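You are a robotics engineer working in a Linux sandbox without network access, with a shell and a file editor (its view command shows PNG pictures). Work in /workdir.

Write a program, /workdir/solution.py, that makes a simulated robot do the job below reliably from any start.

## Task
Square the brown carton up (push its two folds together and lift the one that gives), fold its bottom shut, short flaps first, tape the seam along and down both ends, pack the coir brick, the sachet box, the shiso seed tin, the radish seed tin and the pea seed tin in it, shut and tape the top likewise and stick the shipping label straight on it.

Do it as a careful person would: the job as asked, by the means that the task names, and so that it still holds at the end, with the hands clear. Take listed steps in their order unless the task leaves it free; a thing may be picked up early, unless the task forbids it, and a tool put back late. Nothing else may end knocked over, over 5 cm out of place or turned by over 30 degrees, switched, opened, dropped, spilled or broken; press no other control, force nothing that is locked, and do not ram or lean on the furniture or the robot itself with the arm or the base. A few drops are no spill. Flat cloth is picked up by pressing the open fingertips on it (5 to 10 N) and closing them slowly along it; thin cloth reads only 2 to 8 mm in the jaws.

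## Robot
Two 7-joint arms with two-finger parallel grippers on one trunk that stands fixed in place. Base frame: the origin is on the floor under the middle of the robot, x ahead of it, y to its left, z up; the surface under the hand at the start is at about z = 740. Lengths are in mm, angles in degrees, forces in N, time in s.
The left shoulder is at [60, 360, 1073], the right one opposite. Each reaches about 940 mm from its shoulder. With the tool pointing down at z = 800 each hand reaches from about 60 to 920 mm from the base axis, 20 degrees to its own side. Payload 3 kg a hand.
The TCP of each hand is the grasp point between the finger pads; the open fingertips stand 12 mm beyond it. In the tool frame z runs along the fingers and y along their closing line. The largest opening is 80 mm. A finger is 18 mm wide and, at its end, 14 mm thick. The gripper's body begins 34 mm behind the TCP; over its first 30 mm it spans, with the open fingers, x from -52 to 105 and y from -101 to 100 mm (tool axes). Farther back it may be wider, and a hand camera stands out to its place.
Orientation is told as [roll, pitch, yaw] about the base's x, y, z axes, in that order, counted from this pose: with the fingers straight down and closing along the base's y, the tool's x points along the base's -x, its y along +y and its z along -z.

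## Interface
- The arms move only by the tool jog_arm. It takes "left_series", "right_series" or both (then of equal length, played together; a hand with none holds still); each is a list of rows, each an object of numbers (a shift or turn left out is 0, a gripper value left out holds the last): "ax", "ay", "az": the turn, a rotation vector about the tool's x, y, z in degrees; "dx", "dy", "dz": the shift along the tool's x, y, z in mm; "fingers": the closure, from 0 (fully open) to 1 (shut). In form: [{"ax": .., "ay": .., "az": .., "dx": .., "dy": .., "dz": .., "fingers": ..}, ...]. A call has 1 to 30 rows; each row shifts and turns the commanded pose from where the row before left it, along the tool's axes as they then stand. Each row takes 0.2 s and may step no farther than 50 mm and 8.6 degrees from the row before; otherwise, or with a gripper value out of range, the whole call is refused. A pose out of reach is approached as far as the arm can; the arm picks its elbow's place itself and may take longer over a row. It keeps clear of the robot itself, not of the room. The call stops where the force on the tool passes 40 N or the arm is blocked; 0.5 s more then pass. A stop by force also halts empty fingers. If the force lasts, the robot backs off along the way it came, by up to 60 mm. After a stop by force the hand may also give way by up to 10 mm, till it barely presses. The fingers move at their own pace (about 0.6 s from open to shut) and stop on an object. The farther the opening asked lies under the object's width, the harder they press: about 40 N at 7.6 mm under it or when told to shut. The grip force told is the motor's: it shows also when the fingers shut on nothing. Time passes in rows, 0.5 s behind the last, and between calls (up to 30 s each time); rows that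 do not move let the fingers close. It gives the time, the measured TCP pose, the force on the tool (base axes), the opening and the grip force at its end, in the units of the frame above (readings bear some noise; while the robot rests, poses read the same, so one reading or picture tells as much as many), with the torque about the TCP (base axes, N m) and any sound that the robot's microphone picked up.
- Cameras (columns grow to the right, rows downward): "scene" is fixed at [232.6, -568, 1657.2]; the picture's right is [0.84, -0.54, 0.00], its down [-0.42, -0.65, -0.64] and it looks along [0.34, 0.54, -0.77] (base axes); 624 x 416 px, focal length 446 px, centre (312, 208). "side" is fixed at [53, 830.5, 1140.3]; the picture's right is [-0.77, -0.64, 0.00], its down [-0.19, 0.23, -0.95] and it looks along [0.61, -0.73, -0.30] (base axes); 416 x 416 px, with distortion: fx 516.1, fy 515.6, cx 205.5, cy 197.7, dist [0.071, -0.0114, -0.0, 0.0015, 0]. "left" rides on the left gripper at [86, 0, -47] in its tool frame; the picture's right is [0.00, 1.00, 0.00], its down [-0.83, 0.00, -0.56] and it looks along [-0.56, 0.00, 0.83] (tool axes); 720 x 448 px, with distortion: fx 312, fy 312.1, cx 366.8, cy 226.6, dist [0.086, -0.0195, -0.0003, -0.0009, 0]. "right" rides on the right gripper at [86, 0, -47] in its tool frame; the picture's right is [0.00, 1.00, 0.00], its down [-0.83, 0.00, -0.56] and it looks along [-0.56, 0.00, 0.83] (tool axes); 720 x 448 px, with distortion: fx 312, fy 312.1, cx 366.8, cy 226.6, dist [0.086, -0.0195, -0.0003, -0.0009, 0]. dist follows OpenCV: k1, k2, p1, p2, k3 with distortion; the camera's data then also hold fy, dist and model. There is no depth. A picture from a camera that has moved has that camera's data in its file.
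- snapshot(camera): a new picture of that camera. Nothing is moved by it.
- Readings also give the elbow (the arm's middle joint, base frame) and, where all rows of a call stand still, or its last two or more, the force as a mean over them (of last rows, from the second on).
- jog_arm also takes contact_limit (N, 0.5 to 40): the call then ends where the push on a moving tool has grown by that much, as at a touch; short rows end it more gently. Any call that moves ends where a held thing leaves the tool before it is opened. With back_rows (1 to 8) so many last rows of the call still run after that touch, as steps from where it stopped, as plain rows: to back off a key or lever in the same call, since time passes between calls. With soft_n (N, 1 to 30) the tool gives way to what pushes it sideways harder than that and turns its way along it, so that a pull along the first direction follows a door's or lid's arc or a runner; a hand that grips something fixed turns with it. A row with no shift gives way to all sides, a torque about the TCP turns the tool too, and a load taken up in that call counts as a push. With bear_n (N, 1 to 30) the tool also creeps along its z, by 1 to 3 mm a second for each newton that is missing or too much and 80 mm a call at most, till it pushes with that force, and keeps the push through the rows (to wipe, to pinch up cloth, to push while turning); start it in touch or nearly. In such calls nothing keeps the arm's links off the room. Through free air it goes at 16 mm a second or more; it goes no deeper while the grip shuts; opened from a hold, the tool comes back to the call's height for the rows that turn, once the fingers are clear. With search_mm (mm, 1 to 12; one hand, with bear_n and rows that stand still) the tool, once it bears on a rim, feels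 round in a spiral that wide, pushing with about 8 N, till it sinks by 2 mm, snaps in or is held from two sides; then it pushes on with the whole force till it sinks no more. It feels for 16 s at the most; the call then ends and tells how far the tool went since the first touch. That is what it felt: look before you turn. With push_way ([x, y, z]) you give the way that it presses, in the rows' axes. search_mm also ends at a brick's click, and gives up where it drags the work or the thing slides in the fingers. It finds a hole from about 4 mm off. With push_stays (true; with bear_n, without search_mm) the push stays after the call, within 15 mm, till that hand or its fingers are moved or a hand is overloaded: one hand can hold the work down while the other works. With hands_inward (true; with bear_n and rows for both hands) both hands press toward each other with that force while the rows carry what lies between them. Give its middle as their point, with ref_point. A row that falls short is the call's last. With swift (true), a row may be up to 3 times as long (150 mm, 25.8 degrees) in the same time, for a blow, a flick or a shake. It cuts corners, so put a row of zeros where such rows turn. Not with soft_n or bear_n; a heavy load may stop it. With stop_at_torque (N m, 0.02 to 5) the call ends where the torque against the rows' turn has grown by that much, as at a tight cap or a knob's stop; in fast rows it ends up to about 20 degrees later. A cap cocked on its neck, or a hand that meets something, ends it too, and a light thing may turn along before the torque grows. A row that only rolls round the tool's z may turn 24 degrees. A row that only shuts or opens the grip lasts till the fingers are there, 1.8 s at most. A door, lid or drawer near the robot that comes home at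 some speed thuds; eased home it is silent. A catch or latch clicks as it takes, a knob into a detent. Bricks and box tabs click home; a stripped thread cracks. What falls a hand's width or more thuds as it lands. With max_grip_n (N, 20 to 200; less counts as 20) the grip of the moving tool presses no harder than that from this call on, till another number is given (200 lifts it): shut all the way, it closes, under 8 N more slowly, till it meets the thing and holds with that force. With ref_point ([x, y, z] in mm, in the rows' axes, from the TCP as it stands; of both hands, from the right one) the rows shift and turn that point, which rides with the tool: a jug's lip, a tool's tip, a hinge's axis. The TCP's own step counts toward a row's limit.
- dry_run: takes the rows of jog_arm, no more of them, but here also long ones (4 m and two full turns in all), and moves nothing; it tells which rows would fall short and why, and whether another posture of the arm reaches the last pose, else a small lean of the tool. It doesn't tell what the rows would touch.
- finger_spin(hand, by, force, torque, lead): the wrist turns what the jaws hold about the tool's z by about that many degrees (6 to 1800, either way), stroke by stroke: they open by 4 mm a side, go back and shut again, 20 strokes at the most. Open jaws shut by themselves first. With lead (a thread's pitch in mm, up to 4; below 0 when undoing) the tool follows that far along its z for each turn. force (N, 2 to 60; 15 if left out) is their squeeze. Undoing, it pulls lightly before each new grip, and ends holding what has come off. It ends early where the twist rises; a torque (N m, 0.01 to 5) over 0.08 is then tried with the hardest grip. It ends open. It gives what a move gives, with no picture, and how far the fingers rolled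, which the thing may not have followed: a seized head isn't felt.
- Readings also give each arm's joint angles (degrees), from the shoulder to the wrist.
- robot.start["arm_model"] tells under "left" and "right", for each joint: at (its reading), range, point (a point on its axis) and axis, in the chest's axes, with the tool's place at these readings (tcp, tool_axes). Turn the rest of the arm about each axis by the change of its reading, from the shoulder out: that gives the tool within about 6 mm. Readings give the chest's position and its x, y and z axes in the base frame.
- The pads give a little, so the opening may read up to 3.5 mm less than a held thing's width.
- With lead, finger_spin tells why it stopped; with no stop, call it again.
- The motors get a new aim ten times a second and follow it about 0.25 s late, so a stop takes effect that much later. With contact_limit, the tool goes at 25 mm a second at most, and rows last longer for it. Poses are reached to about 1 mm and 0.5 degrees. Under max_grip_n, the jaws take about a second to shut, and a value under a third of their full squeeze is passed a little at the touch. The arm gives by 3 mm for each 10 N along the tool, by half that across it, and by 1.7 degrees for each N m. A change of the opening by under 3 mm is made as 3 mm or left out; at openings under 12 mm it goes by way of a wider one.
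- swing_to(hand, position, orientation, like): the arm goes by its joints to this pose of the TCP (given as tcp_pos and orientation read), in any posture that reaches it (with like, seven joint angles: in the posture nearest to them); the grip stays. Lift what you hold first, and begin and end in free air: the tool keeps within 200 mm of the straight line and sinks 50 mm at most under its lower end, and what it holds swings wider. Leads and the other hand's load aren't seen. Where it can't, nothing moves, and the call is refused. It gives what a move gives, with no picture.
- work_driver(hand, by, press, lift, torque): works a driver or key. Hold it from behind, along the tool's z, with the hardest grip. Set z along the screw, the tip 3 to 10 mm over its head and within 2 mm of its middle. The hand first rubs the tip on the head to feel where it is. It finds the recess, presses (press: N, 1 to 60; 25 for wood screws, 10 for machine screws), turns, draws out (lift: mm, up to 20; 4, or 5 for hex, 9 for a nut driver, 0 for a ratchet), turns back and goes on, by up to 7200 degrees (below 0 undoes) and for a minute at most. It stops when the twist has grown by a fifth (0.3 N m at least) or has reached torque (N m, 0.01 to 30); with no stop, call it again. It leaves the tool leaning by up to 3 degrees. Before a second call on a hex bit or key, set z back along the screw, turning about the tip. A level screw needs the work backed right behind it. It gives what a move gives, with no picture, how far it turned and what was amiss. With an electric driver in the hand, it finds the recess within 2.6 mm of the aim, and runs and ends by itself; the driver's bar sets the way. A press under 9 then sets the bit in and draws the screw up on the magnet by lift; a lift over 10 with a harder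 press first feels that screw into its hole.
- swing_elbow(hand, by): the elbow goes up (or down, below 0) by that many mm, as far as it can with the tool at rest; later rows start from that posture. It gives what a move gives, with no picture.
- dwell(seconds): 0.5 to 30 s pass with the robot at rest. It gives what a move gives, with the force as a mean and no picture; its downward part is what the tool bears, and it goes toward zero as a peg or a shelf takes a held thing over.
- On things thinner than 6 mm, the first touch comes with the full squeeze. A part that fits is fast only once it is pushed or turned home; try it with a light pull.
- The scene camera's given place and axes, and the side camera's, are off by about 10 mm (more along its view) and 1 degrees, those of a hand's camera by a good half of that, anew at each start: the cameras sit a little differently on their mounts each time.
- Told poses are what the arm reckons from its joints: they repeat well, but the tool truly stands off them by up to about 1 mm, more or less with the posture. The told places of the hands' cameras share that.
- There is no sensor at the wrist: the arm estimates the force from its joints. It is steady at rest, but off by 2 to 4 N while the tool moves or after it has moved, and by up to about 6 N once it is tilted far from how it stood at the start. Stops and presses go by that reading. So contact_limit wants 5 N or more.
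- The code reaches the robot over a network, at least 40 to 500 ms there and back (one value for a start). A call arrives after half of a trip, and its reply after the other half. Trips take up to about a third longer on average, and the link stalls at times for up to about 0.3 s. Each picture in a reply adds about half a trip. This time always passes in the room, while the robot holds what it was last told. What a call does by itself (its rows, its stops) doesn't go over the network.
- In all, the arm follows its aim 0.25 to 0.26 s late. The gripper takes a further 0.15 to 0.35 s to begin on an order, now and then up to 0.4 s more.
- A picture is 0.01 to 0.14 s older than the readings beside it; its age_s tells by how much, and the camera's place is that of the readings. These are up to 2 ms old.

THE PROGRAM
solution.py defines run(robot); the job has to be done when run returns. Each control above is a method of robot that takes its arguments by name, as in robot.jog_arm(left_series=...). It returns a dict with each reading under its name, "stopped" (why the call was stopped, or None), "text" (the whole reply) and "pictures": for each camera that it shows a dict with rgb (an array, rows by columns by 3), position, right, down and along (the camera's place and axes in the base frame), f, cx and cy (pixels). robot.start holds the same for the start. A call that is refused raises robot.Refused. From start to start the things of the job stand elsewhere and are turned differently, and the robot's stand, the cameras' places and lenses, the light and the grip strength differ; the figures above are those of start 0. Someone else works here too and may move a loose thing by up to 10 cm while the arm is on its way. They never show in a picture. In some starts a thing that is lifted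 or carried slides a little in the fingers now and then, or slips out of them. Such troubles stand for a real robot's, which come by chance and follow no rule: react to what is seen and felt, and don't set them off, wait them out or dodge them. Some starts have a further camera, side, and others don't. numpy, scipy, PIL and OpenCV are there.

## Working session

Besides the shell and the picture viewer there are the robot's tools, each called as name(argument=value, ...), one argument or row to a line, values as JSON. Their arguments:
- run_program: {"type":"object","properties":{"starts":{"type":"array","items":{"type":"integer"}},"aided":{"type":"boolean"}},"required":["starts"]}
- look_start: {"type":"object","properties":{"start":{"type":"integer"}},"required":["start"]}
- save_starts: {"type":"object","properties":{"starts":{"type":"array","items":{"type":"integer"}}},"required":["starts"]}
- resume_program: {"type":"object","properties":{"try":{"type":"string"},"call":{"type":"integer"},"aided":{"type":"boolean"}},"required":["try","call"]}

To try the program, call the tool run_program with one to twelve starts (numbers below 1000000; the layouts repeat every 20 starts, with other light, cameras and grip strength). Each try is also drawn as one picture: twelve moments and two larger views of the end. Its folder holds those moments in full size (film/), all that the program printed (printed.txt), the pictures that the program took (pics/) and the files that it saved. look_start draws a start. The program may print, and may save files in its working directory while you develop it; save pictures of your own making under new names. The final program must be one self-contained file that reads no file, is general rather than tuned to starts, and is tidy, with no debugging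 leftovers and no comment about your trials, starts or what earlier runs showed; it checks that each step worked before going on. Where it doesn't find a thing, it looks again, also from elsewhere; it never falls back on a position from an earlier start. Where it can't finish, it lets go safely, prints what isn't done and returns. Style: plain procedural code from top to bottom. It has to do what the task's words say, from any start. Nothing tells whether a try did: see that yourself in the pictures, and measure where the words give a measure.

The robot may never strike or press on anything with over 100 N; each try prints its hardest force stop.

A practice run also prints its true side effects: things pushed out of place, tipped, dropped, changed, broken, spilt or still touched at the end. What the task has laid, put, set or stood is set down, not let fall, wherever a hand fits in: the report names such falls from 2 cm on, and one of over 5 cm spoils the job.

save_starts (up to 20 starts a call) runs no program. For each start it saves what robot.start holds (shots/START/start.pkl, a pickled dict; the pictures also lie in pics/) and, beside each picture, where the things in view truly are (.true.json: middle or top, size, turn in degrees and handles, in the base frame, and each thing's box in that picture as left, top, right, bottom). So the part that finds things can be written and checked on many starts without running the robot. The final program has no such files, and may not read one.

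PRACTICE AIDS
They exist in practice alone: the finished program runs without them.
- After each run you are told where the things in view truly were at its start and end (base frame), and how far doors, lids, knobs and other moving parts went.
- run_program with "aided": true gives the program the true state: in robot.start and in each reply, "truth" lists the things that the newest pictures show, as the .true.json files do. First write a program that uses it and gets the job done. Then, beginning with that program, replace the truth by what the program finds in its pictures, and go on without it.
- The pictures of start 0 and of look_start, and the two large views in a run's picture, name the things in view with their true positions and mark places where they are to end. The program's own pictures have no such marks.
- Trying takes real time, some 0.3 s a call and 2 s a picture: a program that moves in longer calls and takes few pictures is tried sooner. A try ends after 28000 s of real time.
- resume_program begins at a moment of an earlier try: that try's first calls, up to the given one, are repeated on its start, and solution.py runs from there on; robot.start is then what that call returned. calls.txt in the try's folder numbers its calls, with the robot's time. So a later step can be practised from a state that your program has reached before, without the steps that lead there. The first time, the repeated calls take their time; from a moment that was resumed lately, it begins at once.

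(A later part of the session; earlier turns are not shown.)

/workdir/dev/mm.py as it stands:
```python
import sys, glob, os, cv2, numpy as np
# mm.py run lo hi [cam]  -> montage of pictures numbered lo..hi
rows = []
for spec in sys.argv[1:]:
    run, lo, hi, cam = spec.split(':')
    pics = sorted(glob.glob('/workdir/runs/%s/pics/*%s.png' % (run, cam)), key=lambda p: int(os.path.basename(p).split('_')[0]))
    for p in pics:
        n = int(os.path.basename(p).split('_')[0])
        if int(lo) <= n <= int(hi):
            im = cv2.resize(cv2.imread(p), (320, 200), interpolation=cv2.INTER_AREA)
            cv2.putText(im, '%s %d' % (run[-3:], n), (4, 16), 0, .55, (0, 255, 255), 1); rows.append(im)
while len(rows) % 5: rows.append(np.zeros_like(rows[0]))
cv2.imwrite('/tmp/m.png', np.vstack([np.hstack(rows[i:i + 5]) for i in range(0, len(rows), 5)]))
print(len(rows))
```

run_program(
  starts=[1000,1001,1003,1005,1009,1013,1014,1016,1018,1019],
)

```text
start 1000: the program ran to its end; ended at 341 s after 226 calls; force stops 0; side effects: none; picture: runs/157_start1000/film.png
truly, at the start (base frame, mm): brown carton middle [589.0, 55.0, 742.0], turned -93.0 degrees; coir brick middle [550.0, 404.0, 763.0], turned 35.0 degrees; brown carton inside top [545.0, 57.0, 818.0], turned -93.0 degrees; sachet box middle [625.0, 286.0, 761.0], turned 28.0 degrees; shiso seed tin middle [716.0, 318.0, 766.0], turned 24.0 degrees; radish seed tin middle [667.0, 395.0, 766.0], turned 34.0 degrees; pea seed tin middle [617.0, 473.0, 766.0], turned 44.0 degrees; shipping label middle [639.0, -456.0, 815.0], turned -101.0 degrees; brown carton back wall middle [580.0, -95.0, 751.0], turned to 178.0 degrees (shut 90.0, open 0.0); brown carton back bottom flap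 middle [492.0, -89.0, 751.0], turned to 0.0 degrees (shut 90.0, open 0.0); brown carton back top flap middle [669.0, -100.0, 751.0], turned to 0.0 degrees (shut 90.0, open 0.0); brown carton left wall middle [591.0, 90.0, 748.0], turned to 2.0 degrees (shut 90.0, open 0.0); brown carton front bottom flap middle [501.0, 60.0, 742.0], turned to 0.0 degrees (shut 90.0, open 0.0); brown carton left bottom flap middle [507.0, 95.0, 748.0], turned to 0.0 degrees (shut 90.0, open 0.0); brown carton front top flap middle [678.0, 49.0, 742.0], turned to 0.0 degrees (shut 90.0, open 0.0); brown carton left top flap middle [676.0, 85.0, 748.0], turned to 0.0 degrees (shut 90.0, open 0.0)
truly, at the end (base frame, mm): brown carton middle [589.0, 55.0, 742.0], turned -93.0 degrees; coir brick middle [550.0, 404.0, 763.0], turned 35.0 degrees; brown carton inside top [545.0, 57.0, 818.0], turned -93.0 degrees; sachet box middle [625.0, 286.0, 761.0], turned 28.0 degrees; shiso seed tin middle [716.0, 318.0, 766.0], turned 24.0 degrees; radish seed tin middle [667.0, 395.0, 766.0], turned 34.0 degrees; pea seed tin middle [617.0, 473.0, 766.0], turned 44.0 degrees; shipping label middle [639.0, -456.0, 815.0], turned -101.0 degrees; picking board middle [626.0, 370.0, 743.0], turned 32.0 degrees; red tape gun middle [574.0, -287.0, 769.0], turned 9.0 degrees; brown carton right wall middle [578.0, -130.0, 744.0], turned to 2.0 degrees (shut 90.0, open 0.0); brown carton back wall middle [580.0, -95.0, 751.0], turned to 178.0 degrees (shut 90.0, open 0.0); brown carton right bottom flap middle [493.0, -125.0, 744.0], turned to -0.0 degrees (shut 90.0, open 0.0); brown carton right top flap middle [663.0, -135.0, 744.0], turned to -0.0 degrees (shut 90.0, open 0.0); brown carton back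 bottom flap middle [492.0, -89.0, 751.0], turned to 0.0 degrees (shut 90.0, open 0.0); brown carton back top flap middle [669.0, -100.0, 751.0], turned to 0.0 degrees (shut 90.0, open 0.0)
truly, parts that move: brown carton back wall turns from 90 (shut) to 0 (open) degrees: 178 at the start, 178 to 178 on the way, 178 at the end; brown carton back bottom flap turns from 90 (shut) to 0 (open) degrees: 0 at the start, 0 to 0 on the way, 0 at the end; brown carton back top flap turns from 90 (shut) to 0 (open) degrees: 0 at the start, 0 to 0 on the way, 0 at the end; brown carton left wall turns from 90 (shut) to 0 (open) degrees: 2 at the start, 2 to 2 on the way, 2 at the end; brown carton front bottom flap turns from 90 (shut) to 0 (open) degrees: 0 at the start, 0 to 0 on the way, 0 at the end; brown carton left bottom flap turns from 90 (shut) to 0 (open) degrees: 0 at the start, 0 to 0 on the way, 0 at the end; brown carton front top flap turns from 90 (shut) to 0 (open) degrees: 0 at the start, 0 to 0 on the way, 0 at the end; brown carton left top flap turns from 90 (shut) to 0 (open) degrees: 0 at the start, 0 to 0 on the way, 0 at the end
Stopped, because the picking board is not to be seen. Not done: squaring the carton, folding its bottom, taping its bottom, turning it over, packing the goods, folding its top, taping its top, sticking the label on.

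start 1001: the program ran to its end; ended at 1587 s after 1020 calls; force stops 0; side effects: none; picture: runs/157_start1001/film.png
truly, at the start (base frame, mm): brown carton middle [456.0, 78.0, 742.0], turned -90.0 degrees; coir brick middle [596.0, 455.0, 763.0], turned -78.0 degrees; brown carton inside top [411.0, 78.0, 818.0], turned -90.0 degrees; sachet box middle [458.0, 432.0, 761.0], turned -85.0 degrees; shiso seed tin middle [451.0, 335.0, 766.0], turned -89.0 degrees; radish seed tin middle [542.0, 350.0, 766.0], turned -79.0 degrees; pea seed tin middle [633.0, 365.0, 766.0], turned -69.0 degrees; shipping label middle [512.0, -456.0, 815.0], turned -99.0 degrees; picking board middle [534.0, 398.0, 743.0], turned -81.0 degrees; brown carton back top flap middle [546.0, -71.0, 751.0], turned to 0.0 degrees (shut 90.0, open 0.0); brown carton right top flap middle [542.0, -106.0, 744.0], turned to -0.0 degrees (shut 90.0, open 0.0); carton leaflet middle [843.0, -230.0, 873.0], turned -96.0 degrees; brown carton front top flap middle [544.0, 79.0, 742.0], turned to 0.0 degrees (shut 90.0, open 0.0); brown carton left wall middle [455.0, 113.0, 748.0], turned to 2.0 degrees (shut 90.0, open 0.0); brown carton left top flap middle [540.0, 114.0, 748.0], turned to 0.0 degrees (shut 90.0, open 0.0); brown carton back wall middle [457.0, -72.0, 751.0], turned to 178.0 degrees (shut 90.0, open 0.0)
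truly, at the end (base frame, mm): brown carton middle [499.0, 84.0, 792.0], turned 30.0 degrees; coir brick middle [549.0, 51.0, 763.0], turned -150.0 degrees; brown carton inside top [537.0, 17.0, 748.0], turned 30.0 degrees; sachet box middle [496.0, 29.0, 761.0], turned -149.0 degrees; shiso seed tin middle [543.0, -35.0, 766.0], turned 111.0 degrees; radish seed tin middle [516.0, 53.0, 798.0], turned 178.0 degrees; pea seed tin middle [547.0, 7.0, 803.0], turned -174.0 degrees; shipping label middle [557.0, -10.0, 845.0], turned -59.0 degrees; brown carton front top flap middle [518.0, 51.0, 843.0], turned to 90.2 degrees (shut 90.0, open 0.0); brown carton back top flap middle [559.0, -15.0, 843.0], turned to 90.2 degrees (shut 90.0, open 0.0); brown carton left top flap middle [474.0, -18.0, 839.0], turned to 89.9 degrees (shut 90.0, open 0.0); red tape gun middle [525.0, -267.0, 769.0], turned -1.0 degrees; brown carton right top flap middle [603.0, 54.0, 839.0], turned to 89.9 degrees (shut 90.0, open 0.0); brown carton back wall middle [578.0, -48.0, 792.0], turned to 91.4 degrees (shut 90.0, open 0.0); brown carton left wall middle [441.0, -37.0, 792.0], turned to 88.6 degrees (shut 90.0, open 0.0); brown carton right wall middle [636.0, 73.0, 792.0], turned to 88.6 degrees (shut 90.0, open 0.0)
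truly, parts that move: brown carton back top flap turns from 90 (shut) to 0 (open) degrees: 0 at the start, -116.7 to 90.3 on the way, 90.2 at the end; brown carton right top flap turns from 90 (shut) to 0 (open) degrees: -0 at the start, -125.3 to 154.4 on the way, 89.9 at the end; brown carton front top flap turns from 90 (shut) to 0 (open) degrees: 0 at the start, -118.8 to 90.3 on the way, 90.2 at the end; brown carton left wall turns from 90 (shut) to 0 (open) degrees: 2 at the start, 2 to 135 on the way, 88.6 at the end; brown carton left top flap turns from 90 (shut) to 0 (open) degrees: 0 at the start, -125.8 to 151.3 on the way, 89.9 at the end; brown carton back wall turns from 90 (shut) to 0 (open) degrees: 178 at the start, 45 to 178 on the way, 91.4 at the end; brown carton right wall turns from 90 (shut) to 0 (open) degrees: 2 at the start, 2 to 135 on the way, 88.6 at the end; brown carton left bottom flap turns from 90 (shut) to 0 (open) degrees: 0 at the start, 0 to 149.8 on the way, 89.7 at the end
The carton is packed, taped and labelled.

start 1003: the program ran to its end; ended at 1593 s after 969 calls; force stops 0; side effects: none; picture: runs/157_start1003/film.png
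truly, at the start (base frame, mm): brown carton middle [587.0, 50.0, 742.0], turned -88.0 degrees; coir brick middle [619.0, 257.0, 763.0], turned -178.0 degrees; brown carton inside top [542.0, 48.0, 818.0], turned -88.0 degrees; sachet box middle [622.0, 397.0, 761.0], turned 175.0 degrees; shiso seed tin middle [528.0, 420.0, 766.0], turned 171.0 degrees; radish seed tin middle [527.0, 328.0, 766.0], turned -179.0 degrees; pea seed tin middle [525.0, 236.0, 766.0], turned -169.0 degrees; shipping label middle [662.0, -518.0, 815.0], turned -82.0 degrees; picking board middle [575.0, 328.0, 743.0], turned 179.0 degrees; brown carton back wall middle [593.0, -100.0, 751.0], turned to 178.0 degrees (shut 90.0, open 0.0); brown carton right wall middle [594.0, -135.0, 744.0], turned to 2.0 degrees (shut 90.0, open 0.0); brown carton back top flap middle [682.0, -96.0, 751.0], turned to 0.0 degrees (shut 90.0, open 0.0); brown carton right top flap middle [679.0, -131.0, 744.0], turned to -0.0 degrees (shut 90.0, open 0.0); brown carton back bottom flap middle [504.0, -103.0, 751.0], turned to 0.0 degrees (shut 90.0, open 0.0); brown carton right bottom flap middle [509.0, -138.0, 744.0], turned to -0.0 degrees (shut 90.0, open 0.0); red tape gun middle [651.0, -331.0, 769.0], turned 13.0 degrees
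truly, at the end (base frame, mm): brown carton middle [532.0, 19.0, 792.0], turned 28.0 degrees; coir brick middle [579.0, -16.0, 763.0], turned 29.0 degrees; brown carton inside top [569.0, -49.0, 748.0], turned 28.0 degrees; sachet box middle [528.0, -35.0, 761.0], turned 29.0 degrees; shiso seed tin middle [573.0, -101.0, 766.0], turned 11.0 degrees; radish seed tin middle [549.0, -11.0, 798.0], turned 79.0 degrees; pea seed tin middle [577.0, -60.0, 803.0], turned 92.0 degrees; shipping label middle [587.0, -77.0, 845.0], turned -61.0 degrees; brown carton back top flap middle [588.0, -82.0, 843.0], turned to 90.2 degrees (shut 90.0, open 0.0); brown carton front top flap middle [550.0, -15.0, 843.0], turned to 90.2 degrees (shut 90.0, open 0.0); brown carton left top flap middle [504.0, -83.0, 839.0], turned to 89.9 degrees (shut 90.0, open 0.0); brown carton right top flap middle [634.0, -14.0, 839.0], turned to 89.9 degrees (shut 90.0, open 0.0); brown carton back wall middle [606.0, -116.0, 792.0], turned to 90.5 degrees (shut 90.0, open 0.0); red tape gun middle [643.0, -327.0, 769.0], turned 8.0 degrees; brown carton left wall middle [471.0, -102.0, 792.0], turned to 89.5 degrees (shut 90.0, open 0.0); brown carton right wall middle [668.0, 5.0, 792.0], turned to 89.5 degrees (shut 90.0, open 0.0)
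truly, parts that move: brown carton back wall turns from 90 (shut) to 0 (open) degrees: 178 at the start, 45 to 178 on the way, 90.5 at the end; brown carton right wall turns from 90 (shut) to 0 (open) degrees: 2 at the start, 2 to 135 on the way, 89.5 at the end; brown carton back top flap turns from 90 (shut) to 0 (open) degrees: 0 at the start, -114.5 to 90.3 on the way, 90.2 at the end; brown carton right top flap turns from 90 (shut) to 0 (open) degrees: -0 at the start, -124.9 to 150.6 on the way, 89.9 at the end; brown carton back bottom flap turns from 90 (shut) to 0 (open) degrees: 0 at the start, -88.7 to 90.3 on the way, 90 at the end; brown carton right bottom flap turns from 90 (shut) to 0 (open) degrees: -0 at the start, -0 to 151.2 on the way, 89.7 at the end; brown carton left bottom flap turns from 90 (shut) to 0 (open) degrees: 0 at the start, 0 to 146.5 on the way, 89.7 at the end; brown carton left wall turns from 90 (shut) to 0 (open) degrees: 2 at the start, 2 to 135 on the way, 89.5 at the end
The carton is packed, taped and labelled.

start 1005: the program ran to its end; ended at 1746 s after 1025 calls; force stops 0; side effects: none; picture: runs/157_start1005/film.png
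truly, at the start (base frame, mm): brown carton middle [425.0, 116.0, 742.0], turned -59.0 degrees; coir brick middle [422.0, 396.0, 763.0], turned 77.0 degrees; brown carton inside top [387.0, 93.0, 818.0], turned -59.0 degrees; sachet box middle [557.0, 358.0, 761.0], turned 70.0 degrees; shiso seed tin middle [604.0, 443.0, 766.0], turned 66.0 degrees; radish seed tin middle [515.0, 468.0, 766.0], turned 76.0 degrees; pea seed tin middle [427.0, 492.0, 766.0], turned 86.0 degrees; shipping label middle [483.0, -409.0, 815.0], turned -91.0 degrees; brown carton back top flap middle [579.0, 34.0, 751.0], turned to 0.0 degrees (shut 90.0, open 0.0); brown carton back wall middle [503.0, -12.0, 751.0], turned to 178.0 degrees (shut 90.0, open 0.0); picking board middle [502.0, 421.0, 743.0], turned 74.0 degrees; red tape gun middle [498.0, -236.0, 769.0], turned 11.0 degrees; brown carton back bottom flap middle [427.0, -58.0, 751.0], turned to 0.0 degrees (shut 90.0, open 0.0); carton leaflet middle [862.0, -174.0, 873.0], turned -90.0 degrees; brown carton front top flap middle [501.0, 162.0, 742.0], turned to 0.0 degrees (shut 90.0, open 0.0); brown carton left top flap middle [480.0, 190.0, 748.0], turned to 0.0 degrees (shut 90.0, open 0.0)
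truly, at the end (base frame, mm): brown carton middle [461.0, 124.0, 792.0], turned 27.0 degrees; coir brick middle [509.0, 89.0, 763.0], turned 29.0 degrees; brown carton inside top [495.0, 55.0, 748.0], turned 27.0 degrees; sachet box middle [457.0, 71.0, 761.0], turned 29.0 degrees; shiso seed tin middle [502.0, 4.0, 766.0], turned -90.0 degrees; radish seed tin middle [478.0, 92.0, 798.0], turned -32.0 degrees; pea seed tin middle [505.0, 46.0, 803.0], turned -18.0 degrees; shipping label middle [516.0, 26.0, 845.0], turned -63.0 degrees; brown carton front top flap middle [478.0, 90.0, 843.0], turned to 90.2 degrees (shut 90.0, open 0.0); brown carton back top flap middle [518.0, 24.0, 843.0], turned to 90.1 degrees (shut 90.0, open 0.0); red tape gun middle [483.0, -219.0, 769.0], turned 0.0 degrees; brown carton left top flap middle [432.0, 24.0, 839.0], turned to 89.9 degrees (shut 90.0, open 0.0); brown carton right top flap middle [564.0, 89.0, 839.0], turned to 89.9 degrees (shut 90.0, open 0.0); brown carton back wall middle [535.0, -11.0, 792.0], turned to 92.2 degrees (shut 90.0, open 0.0); brown carton left wall middle [398.0, 6.0, 792.0], turned to 87.8 degrees (shut 90.0, open 0.0); brown carton right wall middle [598.0, 107.0, 792.0], turned to 87.8 degrees (shut 90.0, open 0.0)
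truly, parts that move: brown carton back top flap turns from 90 (shut) to 0 (open) degrees: 0 at the start, -117.1 to 90.3 on the way, 90.1 at the end; brown carton back wall turns from 90 (shut) to 0 (open) degrees: 178 at the start, 45 to 178 on the way, 92.2 at the end; brown carton back bottom flap turns from 90 (shut) to 0 (open) degrees: 0 at the start, -89.3 to 90.3 on the way, 90 at the end; brown carton front top flap turns from 90 (shut) to 0 (open) degrees: 0 at the start, -117.4 to 90.3 on the way, 90.2 at the end; brown carton left top flap turns from 90 (shut) to 0 (open) degrees: 0 at the start, -124.8 to 151.1 on the way, 89.9 at the end; brown carton left wall turns from 90 (shut) to 0 (open) degrees: 2 at the start, 2 to 135 on the way, 87.8 at the end; brown carton left bottom flap turns from 90 (shut) to 0 (open) degrees: 0 at the start, 0 to 149.7 on the way, 89.7 at the end; brown carton right bottom flap turns from 90 (shut) to 0 (open) degrees: -0 at the start, -0 to 151.9 on the way, 89.7 at the end
The carton is packed, taped and labelled.

start 1009: the program ran to its end; ended at 1600 s after 1023 calls; force stops 0; side effects: none; picture: runs/157_start1009/film.png
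truly, at the start (base frame, mm): brown carton middle [460.0, -45.0, 742.0], turned -90.0 degrees; coir brick middle [443.0, 349.0, 763.0], turned 25.0 degrees; brown carton inside top [415.0, -45.0, 818.0], turned -90.0 degrees; sachet box middle [496.0, 220.0, 761.0], turned 18.0 degrees; shiso seed tin middle [591.0, 235.0, 766.0], turned 14.0 degrees; radish seed tin middle [556.0, 320.0, 766.0], turned 24.0 degrees; pea seed tin middle [521.0, 406.0, 766.0], turned 34.0 degrees; shipping label middle [522.0, -550.0, 815.0], turned -90.0 degrees; brown carton back top flap middle [549.0, -195.0, 751.0], turned to 0.0 degrees (shut 90.0, open 0.0); carton leaflet middle [785.0, -340.0, 873.0], turned -90.0 degrees; picking board middle [512.0, 302.0, 743.0], turned 22.0 degrees; brown carton back wall middle [460.0, -195.0, 751.0], turned to 178.0 degrees (shut 90.0, open 0.0); brown carton right wall middle [460.0, -230.0, 744.0], turned to 2.0 degrees (shut 90.0, open 0.0); red tape gun middle [505.0, -400.0, 769.0], turned 10.0 degrees; brown carton front top flap middle [549.0, -45.0, 742.0], turned to 0.0 degrees (shut 90.0, open 0.0); brown carton left top flap middle [545.0, -10.0, 748.0], turned to 0.0 degrees (shut 90.0, open 0.0)
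truly, at the end (base frame, mm): brown carton middle [505.0, -41.0, 792.0], turned 28.0 degrees; coir brick middle [552.0, -76.0, 763.0], turned 29.0 degrees; brown carton inside top [541.0, -109.0, 748.0], turned 28.0 degrees; sachet box middle [498.0, -95.0, 761.0], turned -152.0 degrees; shiso seed tin middle [543.0, -162.0, 766.0], turned -148.0 degrees; radish seed tin middle [521.0, -70.0, 798.0], turned -70.0 degrees; pea seed tin middle [549.0, -119.0, 803.0], turned -69.0 degrees; shipping label middle [560.0, -137.0, 845.0], turned -62.0 degrees; brown carton back top flap middle [560.0, -142.0, 843.0], turned to 90.2 degrees (shut 90.0, open 0.0); brown carton front top flap middle [523.0, -75.0, 843.0], turned to 90.2 degrees (shut 90.0, open 0.0); brown carton left top flap middle [477.0, -143.0, 839.0], turned to 89.9 degrees (shut 90.0, open 0.0); red tape gun middle [492.0, -385.0, 769.0], turned 0.0 degrees; brown carton right top flap middle [607.0, -74.0, 839.0], turned to 89.9 degrees (shut 90.0, open 0.0); brown carton back wall middle [579.0, -176.0, 792.0], turned to 90.6 degrees (shut 90.0, open 0.0); brown carton left wall middle [443.0, -162.0, 792.0], turned to 89.4 degrees (shut 90.0, open 0.0); brown carton right wall middle [640.0, -56.0, 792.0], turned to 89.4 degrees (shut 90.0, open 0.0)
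truly, parts that move: brown carton back top flap turns from 90 (shut) to 0 (open) degrees: 0 at the start, -116.7 to 90.3 on the way, 90.2 at the end; brown carton back wall turns from 90 (shut) to 0 (open) degrees: 178 at the start, 45 to 178 on the way, 90.6 at the end; brown carton right wall turns from 90 (shut) to 0 (open) degrees: 2 at the start, 2 to 135 on the way, 89.4 at the end; brown carton front top flap turns from 90 (shut) to 0 (open) degrees: 0 at the start, -116.5 to 90.3 on the way, 90.2 at the end; brown carton left top flap turns from 90 (shut) to 0 (open) degrees: 0 at the start, -124.9 to 148.6 on the way, 89.9 at the end; brown carton right bottom flap turns from 90 (shut) to 0 (open) degrees: -0 at the start, -0 to 151.3 on the way, 89.7 at the end; brown carton back bottom flap turns from 90 (shut) to 0 (open) degrees: 0 at the start, -88.7 to 90.3 on the way, 90 at the end; brown carton right top flap turns from 90 (shut) to 0 (open) degrees: -0 at the start, -128 to 153.5 on the way, 89.9 at the end
The carton is packed, taped and labelled.

start 1013: the program ran to its end; ended at 1868 s after 1191 calls; force stops 0; side effects: none; picture: runs/157_start1013/film.png
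truly, at the start (base frame, mm): brown carton middle [401.0, 47.0, 742.0], turned -98.0 degrees; coir brick middle [395.0, 397.0, 763.0], turned 34.0 degrees; brown carton inside top [357.0, 54.0, 818.0], turned -98.0 degrees; sachet box middle [468.0, 277.0, 761.0], turned 27.0 degrees; shiso seed tin middle [560.0, 307.0, 766.0], turned 23.0 degrees; radish seed tin middle [512.0, 386.0, 766.0], turned 33.0 degrees; pea seed tin middle [464.0, 464.0, 766.0], turned 43.0 degrees; shipping label middle [488.0, -461.0, 815.0], turned -94.0 degrees; brown carton front top flap middle [489.0, 34.0, 742.0], turned to 0.0 degrees (shut 90.0, open 0.0); brown carton back top flap middle [468.0, -114.0, 751.0], turned to 0.0 degrees (shut 90.0, open 0.0); brown carton left top flap middle [491.0, 70.0, 748.0], turned to 0.0 degrees (shut 90.0, open 0.0); brown carton left wall middle [406.0, 82.0, 748.0], turned to 2.0 degrees (shut 90.0, open 0.0); brown carton back wall middle [380.0, -101.0, 751.0], turned to 178.0 degrees (shut 90.0, open 0.0); picking board middle [471.0, 361.0, 743.0], turned 31.0 degrees; brown carton left bottom flap middle [322.0, 94.0, 748.0], turned to 0.0 degrees (shut 90.0, open 0.0); brown carton front bottom flap middle [314.0, 60.0, 742.0], turned to 0.0 degrees (shut 90.0, open 0.0)
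truly, at the end (base frame, mm): brown carton middle [474.0, 53.0, 792.0], turned 27.0 degrees; coir brick middle [523.0, 19.0, 763.0], turned 28.0 degrees; brown carton inside top [510.0, -15.0, 748.0], turned 27.0 degrees; sachet box middle [469.0, 0.0, 761.0], turned 28.0 degrees; shiso seed tin middle [514.0, -66.0, 766.0], turned -139.0 degrees; radish seed tin middle [491.0, 25.0, 798.0], turned -70.0 degrees; pea seed tin middle [515.0, -24.0, 803.0], turned -32.0 degrees; shipping label middle [529.0, -44.0, 845.0], turned -62.0 degrees; brown carton back top flap middle [530.0, -48.0, 843.0], turned to 90.2 degrees (shut 90.0, open 0.0); brown carton front top flap middle [492.0, 19.0, 843.0], turned to 90.2 degrees (shut 90.0, open 0.0); brown carton left top flap middle [445.0, -48.0, 839.0], turned to 89.9 degrees (shut 90.0, open 0.0); red tape gun middle [451.0, -295.0, 769.0], turned 4.0 degrees; brown carton right top flap middle [576.0, 19.0, 839.0], turned to 89.9 degrees (shut 90.0, open 0.0); brown carton back wall middle [547.0, -82.0, 792.0], turned to 91.0 degrees (shut 90.0, open 0.0); brown carton left wall middle [411.0, -66.0, 792.0], turned to 89.0 degrees (shut 90.0, open 0.0); brown carton right wall middle [610.0, 37.0, 792.0], turned to 89.0 degrees (shut 90.0, open 0.0)
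truly, parts that move: brown carton front top flap turns from 90 (shut) to 0 (open) degrees: 0 at the start, -118.1 to 90.3 on the way, 90.2 at the end; brown carton back top flap turns from 90 (shut) to 0 (open) degrees: 0 at the start, -117.8 to 90.3 on the way, 90.2 at the end; brown carton left top flap turns from 90 (shut) to 0 (open) degrees: 0 at the start, -126.5 to 150.2 on the way, 89.9 at the end; brown carton left wall turns from 90 (shut) to 0 (open) degrees: 2 at the start, 2 to 135 on the way, 89 at the end; brown carton back wall turns from 90 (shut) to 0 (open) degrees: 178 at the start, 45 to 178 on the way, 91 at the end; brown carton left bottom flap turns from 90 (shut) to 0 (open) degrees: 0 at the start, 0 to 147.2 on the way, 89.7 at the end; brown carton front bottom flap turns from 90 (shut) to 0 (open) degrees: 0 at the start, -88.8 to 90.3 on the way, 90 at the end; brown carton back bottom flap turns from 90 (shut) to 0 (open) degrees: 0 at the start, -90 to 90.3 on the way, 90 at the end
The carton is packed, taped and labelled.

start 1014: the program ran to its end; ended at 1836 s after 1150 calls; force stops 0; side effects: none; picture: runs/157_start1014/film.png
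truly, at the start (base frame, mm): brown carton middle [580.0, 84.0, 742.0], turned -65.0 degrees; coir brick middle [551.0, 439.0, 763.0], turned 32.0 degrees; brown carton inside top [539.0, 65.0, 818.0], turned -65.0 degrees; sachet box middle [619.0, 317.0, 761.0], turned 25.0 degrees; shiso seed tin middle [712.0, 344.0, 766.0], turned 21.0 degrees; radish seed tin middle [667.0, 425.0, 766.0], turned 31.0 degrees; pea seed tin middle [622.0, 505.0, 766.0], turned 41.0 degrees; shipping label middle [672.0, -456.0, 815.0], turned -99.0 degrees; brown carton back bottom flap middle [561.0, -90.0, 751.0], turned to 0.0 degrees (shut 90.0, open 0.0); picking board middle [625.0, 401.0, 743.0], turned 29.0 degrees; brown carton front bottom flap middle [499.0, 47.0, 742.0], turned to 0.0 degrees (shut 90.0, open 0.0); brown carton left bottom flap middle [488.0, 80.0, 748.0], turned to 0.0 degrees (shut 90.0, open 0.0); brown carton right bottom flap middle [580.0, -120.0, 744.0], turned to -0.0 degrees (shut 90.0, open 0.0); brown carton back wall middle [642.0, -53.0, 751.0], turned to 178.0 degrees (shut 90.0, open 0.0); brown carton left wall middle [565.0, 116.0, 748.0], turned to 2.0 degrees (shut 90.0, open 0.0); brown carton right wall middle [657.0, -85.0, 744.0], turned to 2.0 degrees (shut 90.0, open 0.0)
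truly, at the end (base frame, mm): brown carton middle [539.0, 54.0, 792.0], turned 31.0 degrees; coir brick middle [590.0, 22.0, 763.0], turned -148.0 degrees; brown carton inside top [578.0, -12.0, 748.0], turned 31.0 degrees; sachet box middle [540.0, 1.0, 761.0], turned 32.0 degrees; shiso seed tin middle [586.0, -63.0, 766.0], turned -138.0 degrees; radish seed tin middle [557.0, 23.0, 798.0], turned -67.0 degrees; pea seed tin middle [588.0, -24.0, 803.0], turned -61.0 degrees; shipping label middle [601.0, -40.0, 845.0], turned -60.0 degrees; brown carton front top flap middle [559.0, 21.0, 843.0], turned to 90.2 degrees (shut 90.0, open 0.0); brown carton back top flap middle [601.0, -44.0, 843.0], turned to 90.2 degrees (shut 90.0, open 0.0); brown carton left top flap middle [516.0, -48.0, 839.0], turned to 89.9 degrees (shut 90.0, open 0.0); red tape gun middle [598.0, -289.0, 769.0], turned 10.0 degrees; brown carton right top flap middle [643.0, 26.0, 839.0], turned to 89.9 degrees (shut 90.0, open 0.0); brown carton back wall middle [620.0, -77.0, 792.0], turned to 91.3 degrees (shut 90.0, open 0.0); brown carton left wall middle [483.0, -68.0, 792.0], turned to 88.7 degrees (shut 90.0, open 0.0); brown carton right wall middle [676.0, 46.0, 792.0], turned to 88.7 degrees (shut 90.0, open 0.0)
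truly, parts that move: brown carton back bottom flap turns from 90 (shut) to 0 (open) degrees: 0 at the start, -88.8 to 90.3 on the way, 90 at the end; brown carton front bottom flap turns from 90 (shut) to 0 (open) degrees: 0 at the start, -89.5 to 90.3 on the way, 90 at the end; brown carton left bottom flap turns from 90 (shut) to 0 (open) degrees: 0 at the start, 0 to 148.3 on the way, 89.7 at the end; brown carton right bottom flap turns from 90 (shut) to 0 (open) degrees: -0 at the start, -0 to 153.9 on the way, 89.7 at the end; brown carton back wall turns from 90 (shut) to 0 (open) degrees: 178 at the start, 45 to 178 on the way, 91.3 at the end; brown carton left wall turns from 90 (shut) to 0 (open) degrees: 2 at the start, 2 to 135 on the way, 88.7 at the end; brown carton right wall turns from 90 (shut) to 0 (open) degrees: 2 at the start, 2 to 135 on the way, 88.7 at the end; brown carton left top flap turns from 90 (shut) to 0 (open) degrees: 0 at the start, -124.2 to 152.2 on the way, 89.9 at the end
The carton is packed, taped and labelled.

start 1016: the program ran to its end; ended at 1728 s after 974 calls; force stops 0; side effects: none; picture: runs/157_start1016/film.png
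truly, at the start (base frame, mm): brown carton middle [560.0, 105.0, 742.0], turned -90.0 degrees; coir brick middle [514.0, 429.0, 763.0], turned 44.0 degrees; brown carton inside top [515.0, 105.0, 818.0], turned -90.0 degrees; sachet box middle [606.0, 323.0, 761.0], turned 37.0 degrees; shiso seed tin middle [691.0, 368.0, 766.0], turned 33.0 degrees; radish seed tin middle [631.0, 437.0, 766.0], turned 43.0 degrees; pea seed tin middle [571.0, 507.0, 766.0], turned 53.0 degrees; shipping label middle [622.0, -400.0, 815.0], turned -90.0 degrees; brown carton back wall middle [560.0, -45.0, 751.0], turned to 178.0 degrees (shut 90.0, open 0.0); brown carton back top flap middle [649.0, -45.0, 751.0], turned to 0.0 degrees (shut 90.0, open 0.0); brown carton front top flap middle [649.0, 105.0, 742.0], turned to 0.0 degrees (shut 90.0, open 0.0); brown carton left wall middle [560.0, 140.0, 748.0], turned to 2.0 degrees (shut 90.0, open 0.0); brown carton back bottom flap middle [471.0, -45.0, 751.0], turned to 0.0 degrees (shut 90.0, open 0.0); brown carton left top flap middle [645.0, 140.0, 748.0], turned to 0.0 degrees (shut 90.0, open 0.0); picking board middle [595.0, 406.0, 743.0], turned 41.0 degrees; brown carton right bottom flap middle [475.0, -80.0, 744.0], turned to -0.0 degrees (shut 90.0, open 0.0)
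truly, at the end (base frame, mm): brown carton middle [518.0, 106.0, 792.0], turned 30.0 degrees; coir brick middle [567.0, 74.0, 763.0], turned 31.0 degrees; brown carton inside top [556.0, 40.0, 748.0], turned 30.0 degrees; sachet box middle [515.0, 53.0, 761.0], turned 31.0 degrees; shiso seed tin middle [564.0, -12.0, 766.0], turned -127.0 degrees; radish seed tin middle [535.0, 77.0, 798.0], turned -56.0 degrees; pea seed tin middle [564.0, 31.0, 803.0], turned -44.0 degrees; shipping label middle [577.0, 12.0, 845.0], turned -60.0 degrees; brown carton front top flap middle [537.0, 73.0, 843.0], turned to 90.2 degrees (shut 90.0, open 0.0); brown carton back top flap middle [577.0, 7.0, 843.0], turned to 90.2 degrees (shut 90.0, open 0.0); brown carton left top flap middle [493.0, 4.0, 839.0], turned to 89.9 degrees (shut 90.0, open 0.0); brown carton right top flap middle [621.0, 77.0, 839.0], turned to 89.9 degrees (shut 90.0, open 0.0); red tape gun middle [595.0, -235.0, 769.0], turned 0.0 degrees; brown carton back wall middle [596.0, -26.0, 792.0], turned to 90.8 degrees (shut 90.0, open 0.0); brown carton left wall middle [460.0, -16.0, 792.0], turned to 89.2 degrees (shut 90.0, open 0.0); brown carton right wall middle [654.0, 96.0, 792.0], turned to 89.2 degrees (shut 90.0, open 0.0)
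truly, parts that move: brown carton back wall turns from 90 (shut) to 0 (open) degrees: 178 at the start, 45 to 178 on the way, 90.8 at the end; brown carton back top flap turns from 90 (shut) to 0 (open) degrees: 0 at the start, -114.7 to 90.3 on the way, 90.2 at the end; brown carton front top flap turns from 90 (shut) to 0 (open) degrees: 0 at the start, -119.3 to 90.3 on the way, 90.2 at the end; brown carton left wall turns from 90 (shut) to 0 (open) degrees: 2 at the start, 2 to 135 on the way, 89.2 at the end; brown carton back bottom flap turns from 90 (shut) to 0 (open) degrees: 0 at the start, -89.3 to 90.3 on the way, 90 at the end; brown carton left top flap turns from 90 (shut) to 0 (open) degrees: 0 at the start, -124.9 to 149.6 on the way, 89.9 at the end; brown carton right bottom flap turns from 90 (shut) to 0 (open) degrees: -0 at the start, -0 to 150.7 on the way, 89.7 at the end; brown carton left bottom flap turns from 90 (shut) to 0 (open) degrees: 0 at the start, 0 to 146 on the way, 89.7 at the end
The carton is packed, taped and labelled.

start 1018: the program ran to its end; ended at 1806 s after 1098 calls; force stops 0; side effects: none; picture: runs/157_start1018/film.png
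truly, at the start (base frame, mm): brown carton middle [545.0, 11.0, 742.0], turned -68.0 degrees; coir brick middle [680.0, 253.0, 763.0], turned 164.0 degrees; brown carton inside top [503.0, -5.0, 818.0], turned -68.0 degrees; sachet box middle [726.0, 386.0, 761.0], turned 157.0 degrees; shiso seed tin middle [644.0, 437.0, 766.0], turned 153.0 degrees; radish seed tin middle [614.0, 350.0, 766.0], turned 163.0 degrees; pea seed tin middle [584.0, 263.0, 766.0], turned 173.0 degrees; shipping label middle [621.0, -508.0, 815.0], turned -85.0 degrees; brown carton back wall middle [600.0, -128.0, 751.0], turned to 178.0 degrees (shut 90.0, open 0.0); picking board middle [659.0, 334.0, 743.0], turned 161.0 degrees; brown carton back bottom flap middle [517.0, -161.0, 751.0], turned to 0.0 degrees (shut 90.0, open 0.0); brown carton right bottom flap middle [534.0, -192.0, 744.0], turned to -0.0 degrees (shut 90.0, open 0.0); brown carton back top flap middle [682.0, -96.0, 751.0], turned to 0.0 degrees (shut 90.0, open 0.0); red tape gun middle [601.0, -327.0, 769.0], turned 9.0 degrees; brown carton front bottom flap middle [462.0, -21.0, 742.0], turned to 0.0 degrees (shut 90.0, open 0.0); brown carton left wall middle [532.0, 44.0, 748.0], turned to 2.0 degrees (shut 90.0, open 0.0)
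truly, at the end (base frame, mm): brown carton middle [516.0, 14.0, 792.0], turned 29.0 degrees; coir brick middle [565.0, -20.0, 763.0], turned 31.0 degrees; brown carton inside top [553.0, -53.0, 748.0], turned 29.0 degrees; sachet box middle [513.0, -41.0, 761.0], turned 31.0 degrees; shiso seed tin middle [559.0, -105.0, 766.0], turned -8.0 degrees; radish seed tin middle [534.0, -17.0, 798.0], turned 58.0 degrees; pea seed tin middle [560.0, -64.0, 803.0], turned 83.0 degrees; shipping label middle [574.0, -81.0, 845.0], turned -61.0 degrees; brown carton front top flap middle [534.0, -20.0, 843.0], turned to 90.2 degrees (shut 90.0, open 0.0); brown carton back top flap middle [576.0, -85.0, 843.0], turned to 90.2 degrees (shut 90.0, open 0.0); brown carton left top flap middle [490.0, -87.0, 839.0], turned to 89.9 degrees (shut 90.0, open 0.0); brown carton right top flap middle [620.0, -18.0, 839.0], turned to 89.9 degrees (shut 90.0, open 0.0); red tape gun middle [601.0, -327.0, 769.0], turned 9.0 degrees; brown carton back wall middle [594.0, -118.0, 792.0], turned to 91.9 degrees (shut 90.0, open 0.0); brown carton left wall middle [457.0, -107.0, 792.0], turned to 88.1 degrees (shut 90.0, open 0.0); brown carton right wall middle [653.0, 2.0, 792.0], turned to 88.1 degrees (shut 90.0, open 0.0)
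truly, parts that move: brown carton back wall turns from 90 (shut) to 0 (open) degrees: 178 at the start, 45 to 178 on the way, 91.9 at the end; brown carton back bottom flap turns from 90 (shut) to 0 (open) degrees: 0 at the start, -88.8 to 90.3 on the way, 90 at the end; brown carton right bottom flap turns from 90 (shut) to 0 (open) degrees: -0 at the start, -0 to 150.9 on the way, 89.7 at the end; brown carton back top flap turns from 90 (shut) to 0 (open) degrees: 0 at the start, -114.6 to 90.3 on the way, 90.2 at the end; brown carton front bottom flap turns from 90 (shut) to 0 (open) degrees: 0 at the start, -88.4 to 90.3 on the way, 90 at the end; brown carton left wall turns from 90 (shut) to 0 (open) degrees: 2 at the start, 2 to 135 on the way, 88.1 at the end; brown carton left top flap turns from 90 (shut) to 0 (open) degrees: 0 at the start, -127.1 to 151.4 on the way, 89.9 at the end; brown carton right wall turns from 90 (shut) to 0 (open) degrees: 2 at the start, 2 to 135 on the way, 88.1 at the end
The carton is packed, taped and labelled.

start 1019: the program ran to its end; ended at 1634 s after 951 calls; force stops 0; side effects: none; picture: runs/157_start1019/film.png
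truly, at the start (base frame, mm): brown carton middle [481.0, 60.0, 742.0], turned -89.0 degrees; coir brick middle [494.0, 397.0, 763.0], turned 44.0 degrees; brown carton inside top [437.0, 60.0, 818.0], turned -89.0 degrees; sachet box middle [585.0, 291.0, 761.0], turned 37.0 degrees; shiso seed tin middle [671.0, 336.0, 766.0], turned 33.0 degrees; radish seed tin middle [611.0, 405.0, 766.0], turned 43.0 degrees; pea seed tin middle [550.0, 475.0, 766.0], turned 53.0 degrees; shipping label middle [572.0, -450.0, 815.0], turned -90.0 degrees; picking board middle [574.0, 374.0, 743.0], turned 41.0 degrees; brown carton back bottom flap middle [394.0, -90.0, 751.0], turned to 0.0 degrees (shut 90.0, open 0.0); brown carton back wall middle [483.0, -89.0, 751.0], turned to 178.0 degrees (shut 90.0, open 0.0); brown carton right bottom flap middle [398.0, -125.0, 744.0], turned to -0.0 degrees (shut 90.0, open 0.0); brown carton right wall middle [483.0, -125.0, 744.0], turned to 2.0 degrees (shut 90.0, open 0.0); brown carton front bottom flap middle [392.0, 60.0, 742.0], turned to 0.0 degrees (shut 90.0, open 0.0); brown carton left bottom flap middle [396.0, 95.0, 748.0], turned to 0.0 degrees (shut 90.0, open 0.0); brown carton left wall middle [481.0, 96.0, 748.0], turned to 2.0 degrees (shut 90.0, open 0.0)
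truly, at the end (base frame, mm): brown carton middle [513.0, 58.0, 792.0], turned 29.0 degrees; coir brick middle [563.0, 25.0, 763.0], turned 31.0 degrees; brown carton inside top [551.0, -9.0, 748.0], turned 29.0 degrees; sachet box middle [509.0, 4.0, 761.0], turned 31.0 degrees; shiso seed tin middle [557.0, -61.0, 766.0], turned -128.0 degrees; radish seed tin middle [530.0, 28.0, 798.0], turned -63.0 degrees; pea seed tin middle [557.0, -19.0, 803.0], turned -52.0 degrees; shipping label middle [572.0, -36.0, 845.0], turned -60.0 degrees; brown carton front top flap middle [532.0, 25.0, 843.0], turned to 90.2 degrees (shut 90.0, open 0.0); brown carton back top flap middle [573.0, -41.0, 843.0], turned to 90.1 degrees (shut 90.0, open 0.0); brown carton left top flap middle [488.0, -43.0, 839.0], turned to 89.9 degrees (shut 90.0, open 0.0); red tape gun middle [525.0, -279.0, 769.0], turned 11.0 degrees; brown carton right top flap middle [617.0, 27.0, 839.0], turned to 89.9 degrees (shut 90.0, open 0.0); brown carton back wall middle [592.0, -74.0, 792.0], turned to 91.5 degrees (shut 90.0, open 0.0); brown carton left wall middle [455.0, -63.0, 792.0], turned to 88.5 degrees (shut 90.0, open 0.0); brown carton right wall middle [650.0, 47.0, 792.0], turned to 88.5 degrees (shut 90.0, open 0.0)
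truly, parts that move: brown carton back bottom flap turns from 90 (shut) to 0 (open) degrees: 0 at the start, -89 to 90.3 on the way, 90 at the end; brown carton back wall turns from 90 (shut) to 0 (open) degrees: 178 at the start, 45 to 178 on the way, 91.5 at the end; brown carton right bottom flap turns from 90 (shut) to 0 (open) degrees: -0 at the start, -0 to 149.8 on the way, 89.7 at the end; brown carton right wall turns from 90 (shut) to 0 (open) degrees: 2 at the start, 2 to 135 on the way, 88.5 at the end; brown carton front bottom flap turns from 90 (shut) to 0 (open) degrees: 0 at the start, -88.5 to 90.3 on the way, 90 at the end; brown carton left bottom flap turns from 90 (shut) to 0 (open) degrees: 0 at the start, 0 to 150.1 on the way, 89.7 at the end; brown carton left wall turns from 90 (shut) to 0 (open) degrees: 2 at the start, 2 to 135 on the way, 88.5 at the end; brown carton back top flap turns from 90 (shut) to 0 (open) degrees: 0 at the start, -116.3 to 90.3 on the way, 90.1 at the end
The carton is packed, taped and labelled.
```

```bash
cd /workdir; python3 dev/mm.py 157_start1000:1:62:left; cat dev/src/shapes.py | sed -n 41,84p; sed -n 60,145p dev/src/fit.py
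```

```text
15
def rigid(colour, clear, turn, *parts, height=lambda x, y: 0):
    """A thing of one colour that lies level; clear is the share of its outline that stands out, turn how far it may be turned."""
    def shape(x, y, heading):
        return laid(parts, x, y, heading, height(x, y))
    return dict(shape=shape, parts=parts, colour=colour, clear=clear, turn=turn, spread=V(20, 20, 10))


def tube_shape(x, y, heading, lean):
    """The opened carton, lying on an end wall with its long walls leaning. x and y are those of its middle at height 900."""
    parts = [block((-50.5, 50.5), (-78.5, 78.5), (0, 226)), block((-126.5, 126.5), (-78.5, 78.5), (4, 222)),
             block((-123, 123), (-73, 73), (0, 226))]
    slant = np.array([(1, 0, 0), (0, 1, 0), (0, sind(lean), cosd(lean))])
    return laid([part @ slant + V(0, (TABLE - 900) * slant[2, 1] / slant[2, 2], TABLE) for part in parts], x, y, heading)


def standing(top):
    """The standing carton, its end walls skewed by shear, with the angles of the two long flaps and the two short ones on top."""
    def shape(x, y, heading, shear, *flaps):
        parts = [block((-112, 112), (-78, 78), (TABLE - 0.5, top))]
        for angle, turn, (hinge, drop, half) in zip(flaps, (90, -90, 180, 0), [(77, 1.75, 107.5)] * 2 + [(112, 5.75, 72)] * 2):
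            parts.append((block((-1.75, 1.75), (-half, half), (0, 75)) @ Ry(-angle).T + V(hinge, 0, top - drop)) @ Rz(turn).T)
        return laid([part + np.outer(part[:, 1], V(sind(shear), 0, 0)) for part in parts], x, y, heading)
    return dict(shape=shape, colour='card', clear=0.9, turn=36, spread=V(20, 20, 10, 3, 15, 15, 15, 15))


LABEL = block((-50.3, 50.3), (-38.3, 38.3), (0,))
COIR_END = np.vstack([block((-25.7, 25.7), (24, 49.7), (33,)), block((-25.7, 25.7), (49.7,), (0.5,))])  # beside the paper band
TIN_BAND = drum(0, 0, (-12.3, 12.3), 26.7)  # the coloured part of a tin's side
LOOKS = {
    'flat': rigid('card', 0.85, 36, block((-50.5, 50.5), (-182, 184), (741, 747)), block((-126.5, 126.5), (-179, 35), (744, 752)),
                  block((-123.5, 123.5), (35, 181), (744, 749))),
    'tube': dict(shape=tube_shape, colour='card', clear=0.8, turn=36, spread=V(20, 20, 10, 10)),
    'bottom up': standing(TOPS['bottom up']),
    'on end': rigid('card', 0.85, 36, block((-89.5, 89.5), (-78, 78), (TABLE, 966))),
    'upright': standing(TOPS['upright']),
    'picking board': rigid('pale', 0.75, 90, block((-95, 95), (-140, 140), (744, BOARD_TOP))),
    'coir brick': rigid('coir', 0.8, 90, COIR_END, COIR_END * V(1, -1, 1), height=ground),
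    'sachet box': rigid('yellow', 0.95, 90, block((-23.8, 23.8), (-42.3, 42.3), (0, 29.5)), height=ground),
    'shiso seed tin': rigid('purple', 0.9, 0, disc(0, 0, 40, 24.2), height=ground),
    'radish seed tin': rigid('red', 0.9, 0, disc(0, 0, 40, 24.2), height=ground),
    'pea seed tin': rigid('green', 0.9, 0, disc(0, 0, 40, 24.2), height=ground),
    'tape gun': rigid('red', 0.95, 72, block((-152.5, -22.5), (-28, -7), (754.5, 783)), disc(36.4, 9.6, 794, 38)),
    'label': rigid('white', 0.95, 36, LABEL + V(0, 0, FEEDER_TOP)),
}
    contrast = np.linalg.norm(rgb[:, 4:-8] - rgb[:, 8:-4], axis=2) * (sample(view['seen'], lines)[:, 6:-6] > 0.9)
    strength = contrast * (drop > 0.3)
    best = np.argmax(np.sqrt(strength) * drop / (1 + (steps[6:-6] / reach) ** 2), 1)
    near = (abs(np.arange(strength.shape[1]) - best[:, None]) <= 3) * strength ** 3 + 1e-9
    offset = near @ steps[6:-6] / near.sum(1)
    rows = np.arange(len(best))
    return blends, normals, pixels + normals * offset[:, None], drop[rows, best] * (strength[rows, best] > 4), whole


def fit_all(things, guesses, views):
    """Fits the outlines of things to the pictures, and with them the error of any camera that is not yet calibrated.

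    Gives the things' figures, each camera's error and the share of outline that lies on edges."""
    loose = {view['hand'] for view in views} - set(S['camera error'])
    guesses = [*guesses, np.zeros(6), np.zeros(6)]
    spread = np.concatenate([thing['spread'] for thing in things] + [CAMERA_SPREAD * (hand in loose) for hand in HANDS])
    guess, change = np.concatenate(guesses), np.zeros(len(spread))

    def unpack(change):
        *figures, left, right = np.split(guess + change * spread, np.cumsum([len(part) for part in guesses[:-1]]))
        return figures, {'left': left, 'right': right}

    def scene(change):
        figures, errors = unpack(change)
        cameras = [corrected(view, errors[view['hand']]) for view in views]
        shapes = [thing['shape'](*own) for thing, own in zip(things, figures)]
        return [(parts, view, thing['colour']) for parts, thing in zip(shapes, things) for view in cameras]

    def misses(change):
        return np.concatenate([((project(view, blends @ np.concatenate(parts)) - pixels) * normals).sum(1)
                               for (parts, view, _), (blends, normals, pixels, *_) in zip(scene(change), found)])

    for reach in (16, 12, 8, 5, 3, 2):
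        found = [edges(*sight, reach) for sight in scene(change)]
        clear, miss = np.concatenate([edge[3] for edge in found]), misses(change)
        nudged = [misses(change + 0.01 * axis) if axis @ spread else miss for axis in np.eye(len(guess))]
        slopes = np.transpose(np.array(nudged) - miss) / 0.01
        step = np.zeros(len(guess))
        for scale in np.geomspace(reach, 0.2 * reach + 0.3, 6):
            weighted = slopes.T * clear / (1 + ((miss + slopes @ step) / scale) ** 2) ** 2
            step = -np.linalg.solve(weighted @ slopes + 4 * np.eye(len(guess)), weighted @ miss + 4 * change)
        change += step
    on_edges = ((abs(miss + slopes @ step) < 1.3) & (clear > 0)).sum()
    return *unpack(change), on_edges / max(len(miss), 0.6 * sum(edge[4] for edge in found), 1)


def fit(thing, guess, views):
    figures, _, share = fit_all([thing], [guess], views)
    return share / thing['clear'], figures[0]


def best_few(places, scores):
    """The six places that score best, none of them near another."""
    best = []
    for _ in range(6):
        best.append(places[np.argmax(scores)])
        scores = np.where(np.linalg.norm(places - best[-1], axis=1) < 27, -1, scores)
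    return best


def likely_places(thing, guess, views, reach, turn):
    """The few places and headings within reach at which a thing falls on its colour and its surroundings do not."""
    offsets = plan_grid(V(0, 0, 0), reach, max(reach / 30, 4)).reshape(-1, 3)
    rng, scores, moves = np.random.default_rng(0), [], []

    def share(points):
        pixels = [project(view, points + offsets[:, None]) for view in views]
        seen = sum(sample(view['seen'], px).mean(1) for view, px in zip(views, pixels))
        alike = sum(sample(likeness(view, thing['colour']) * view['seen'], px).mean(1) for view, px in zip(views, pixels))
        return alike / (seen + 0.3)

    for by in np.linspace(-turn, turn, 2 * int(np.ceil(turn / 12)) + 1):
        parts = thing['shape'](*guess[:2], guess[2] + by, *guess[3:])
        inside = np.concatenate([rng.dirichlet(np.full(len(part), 1.5 / len(part)), 120 // len(parts)) @ part for part in parts])
        rim = np.concatenate([(part + np.roll(part, k, 0)) / 2 for part in parts for k in (0, 2)])
        scores.append(share(inside) - 0.8 * share(rim + 0.5 * (rim - rim.mean(0))))
        moves.append(offsets + V(0, 0, by))
    return [guess + np.pad(by, (0, len(guess) - 3)) for by in best_few(np.concatenate(moves), np.concatenate(scores))]


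def locate(thing, guess, views, reach=130):
    """Finds a thing near a guess. Gives how well it fits, near 1 if well, and its figures: x, y, heading and any more."""
    fits = [fit(thing, guess, views)]
    if fits[0][0] < 0.8:
        fits += [fit(thing, start, views) for start in likely_places(thing, guess, views, reach, thing['turn'])]
    return fit(thing, max(fits, key=lambda result: result[0])[1], views)
```

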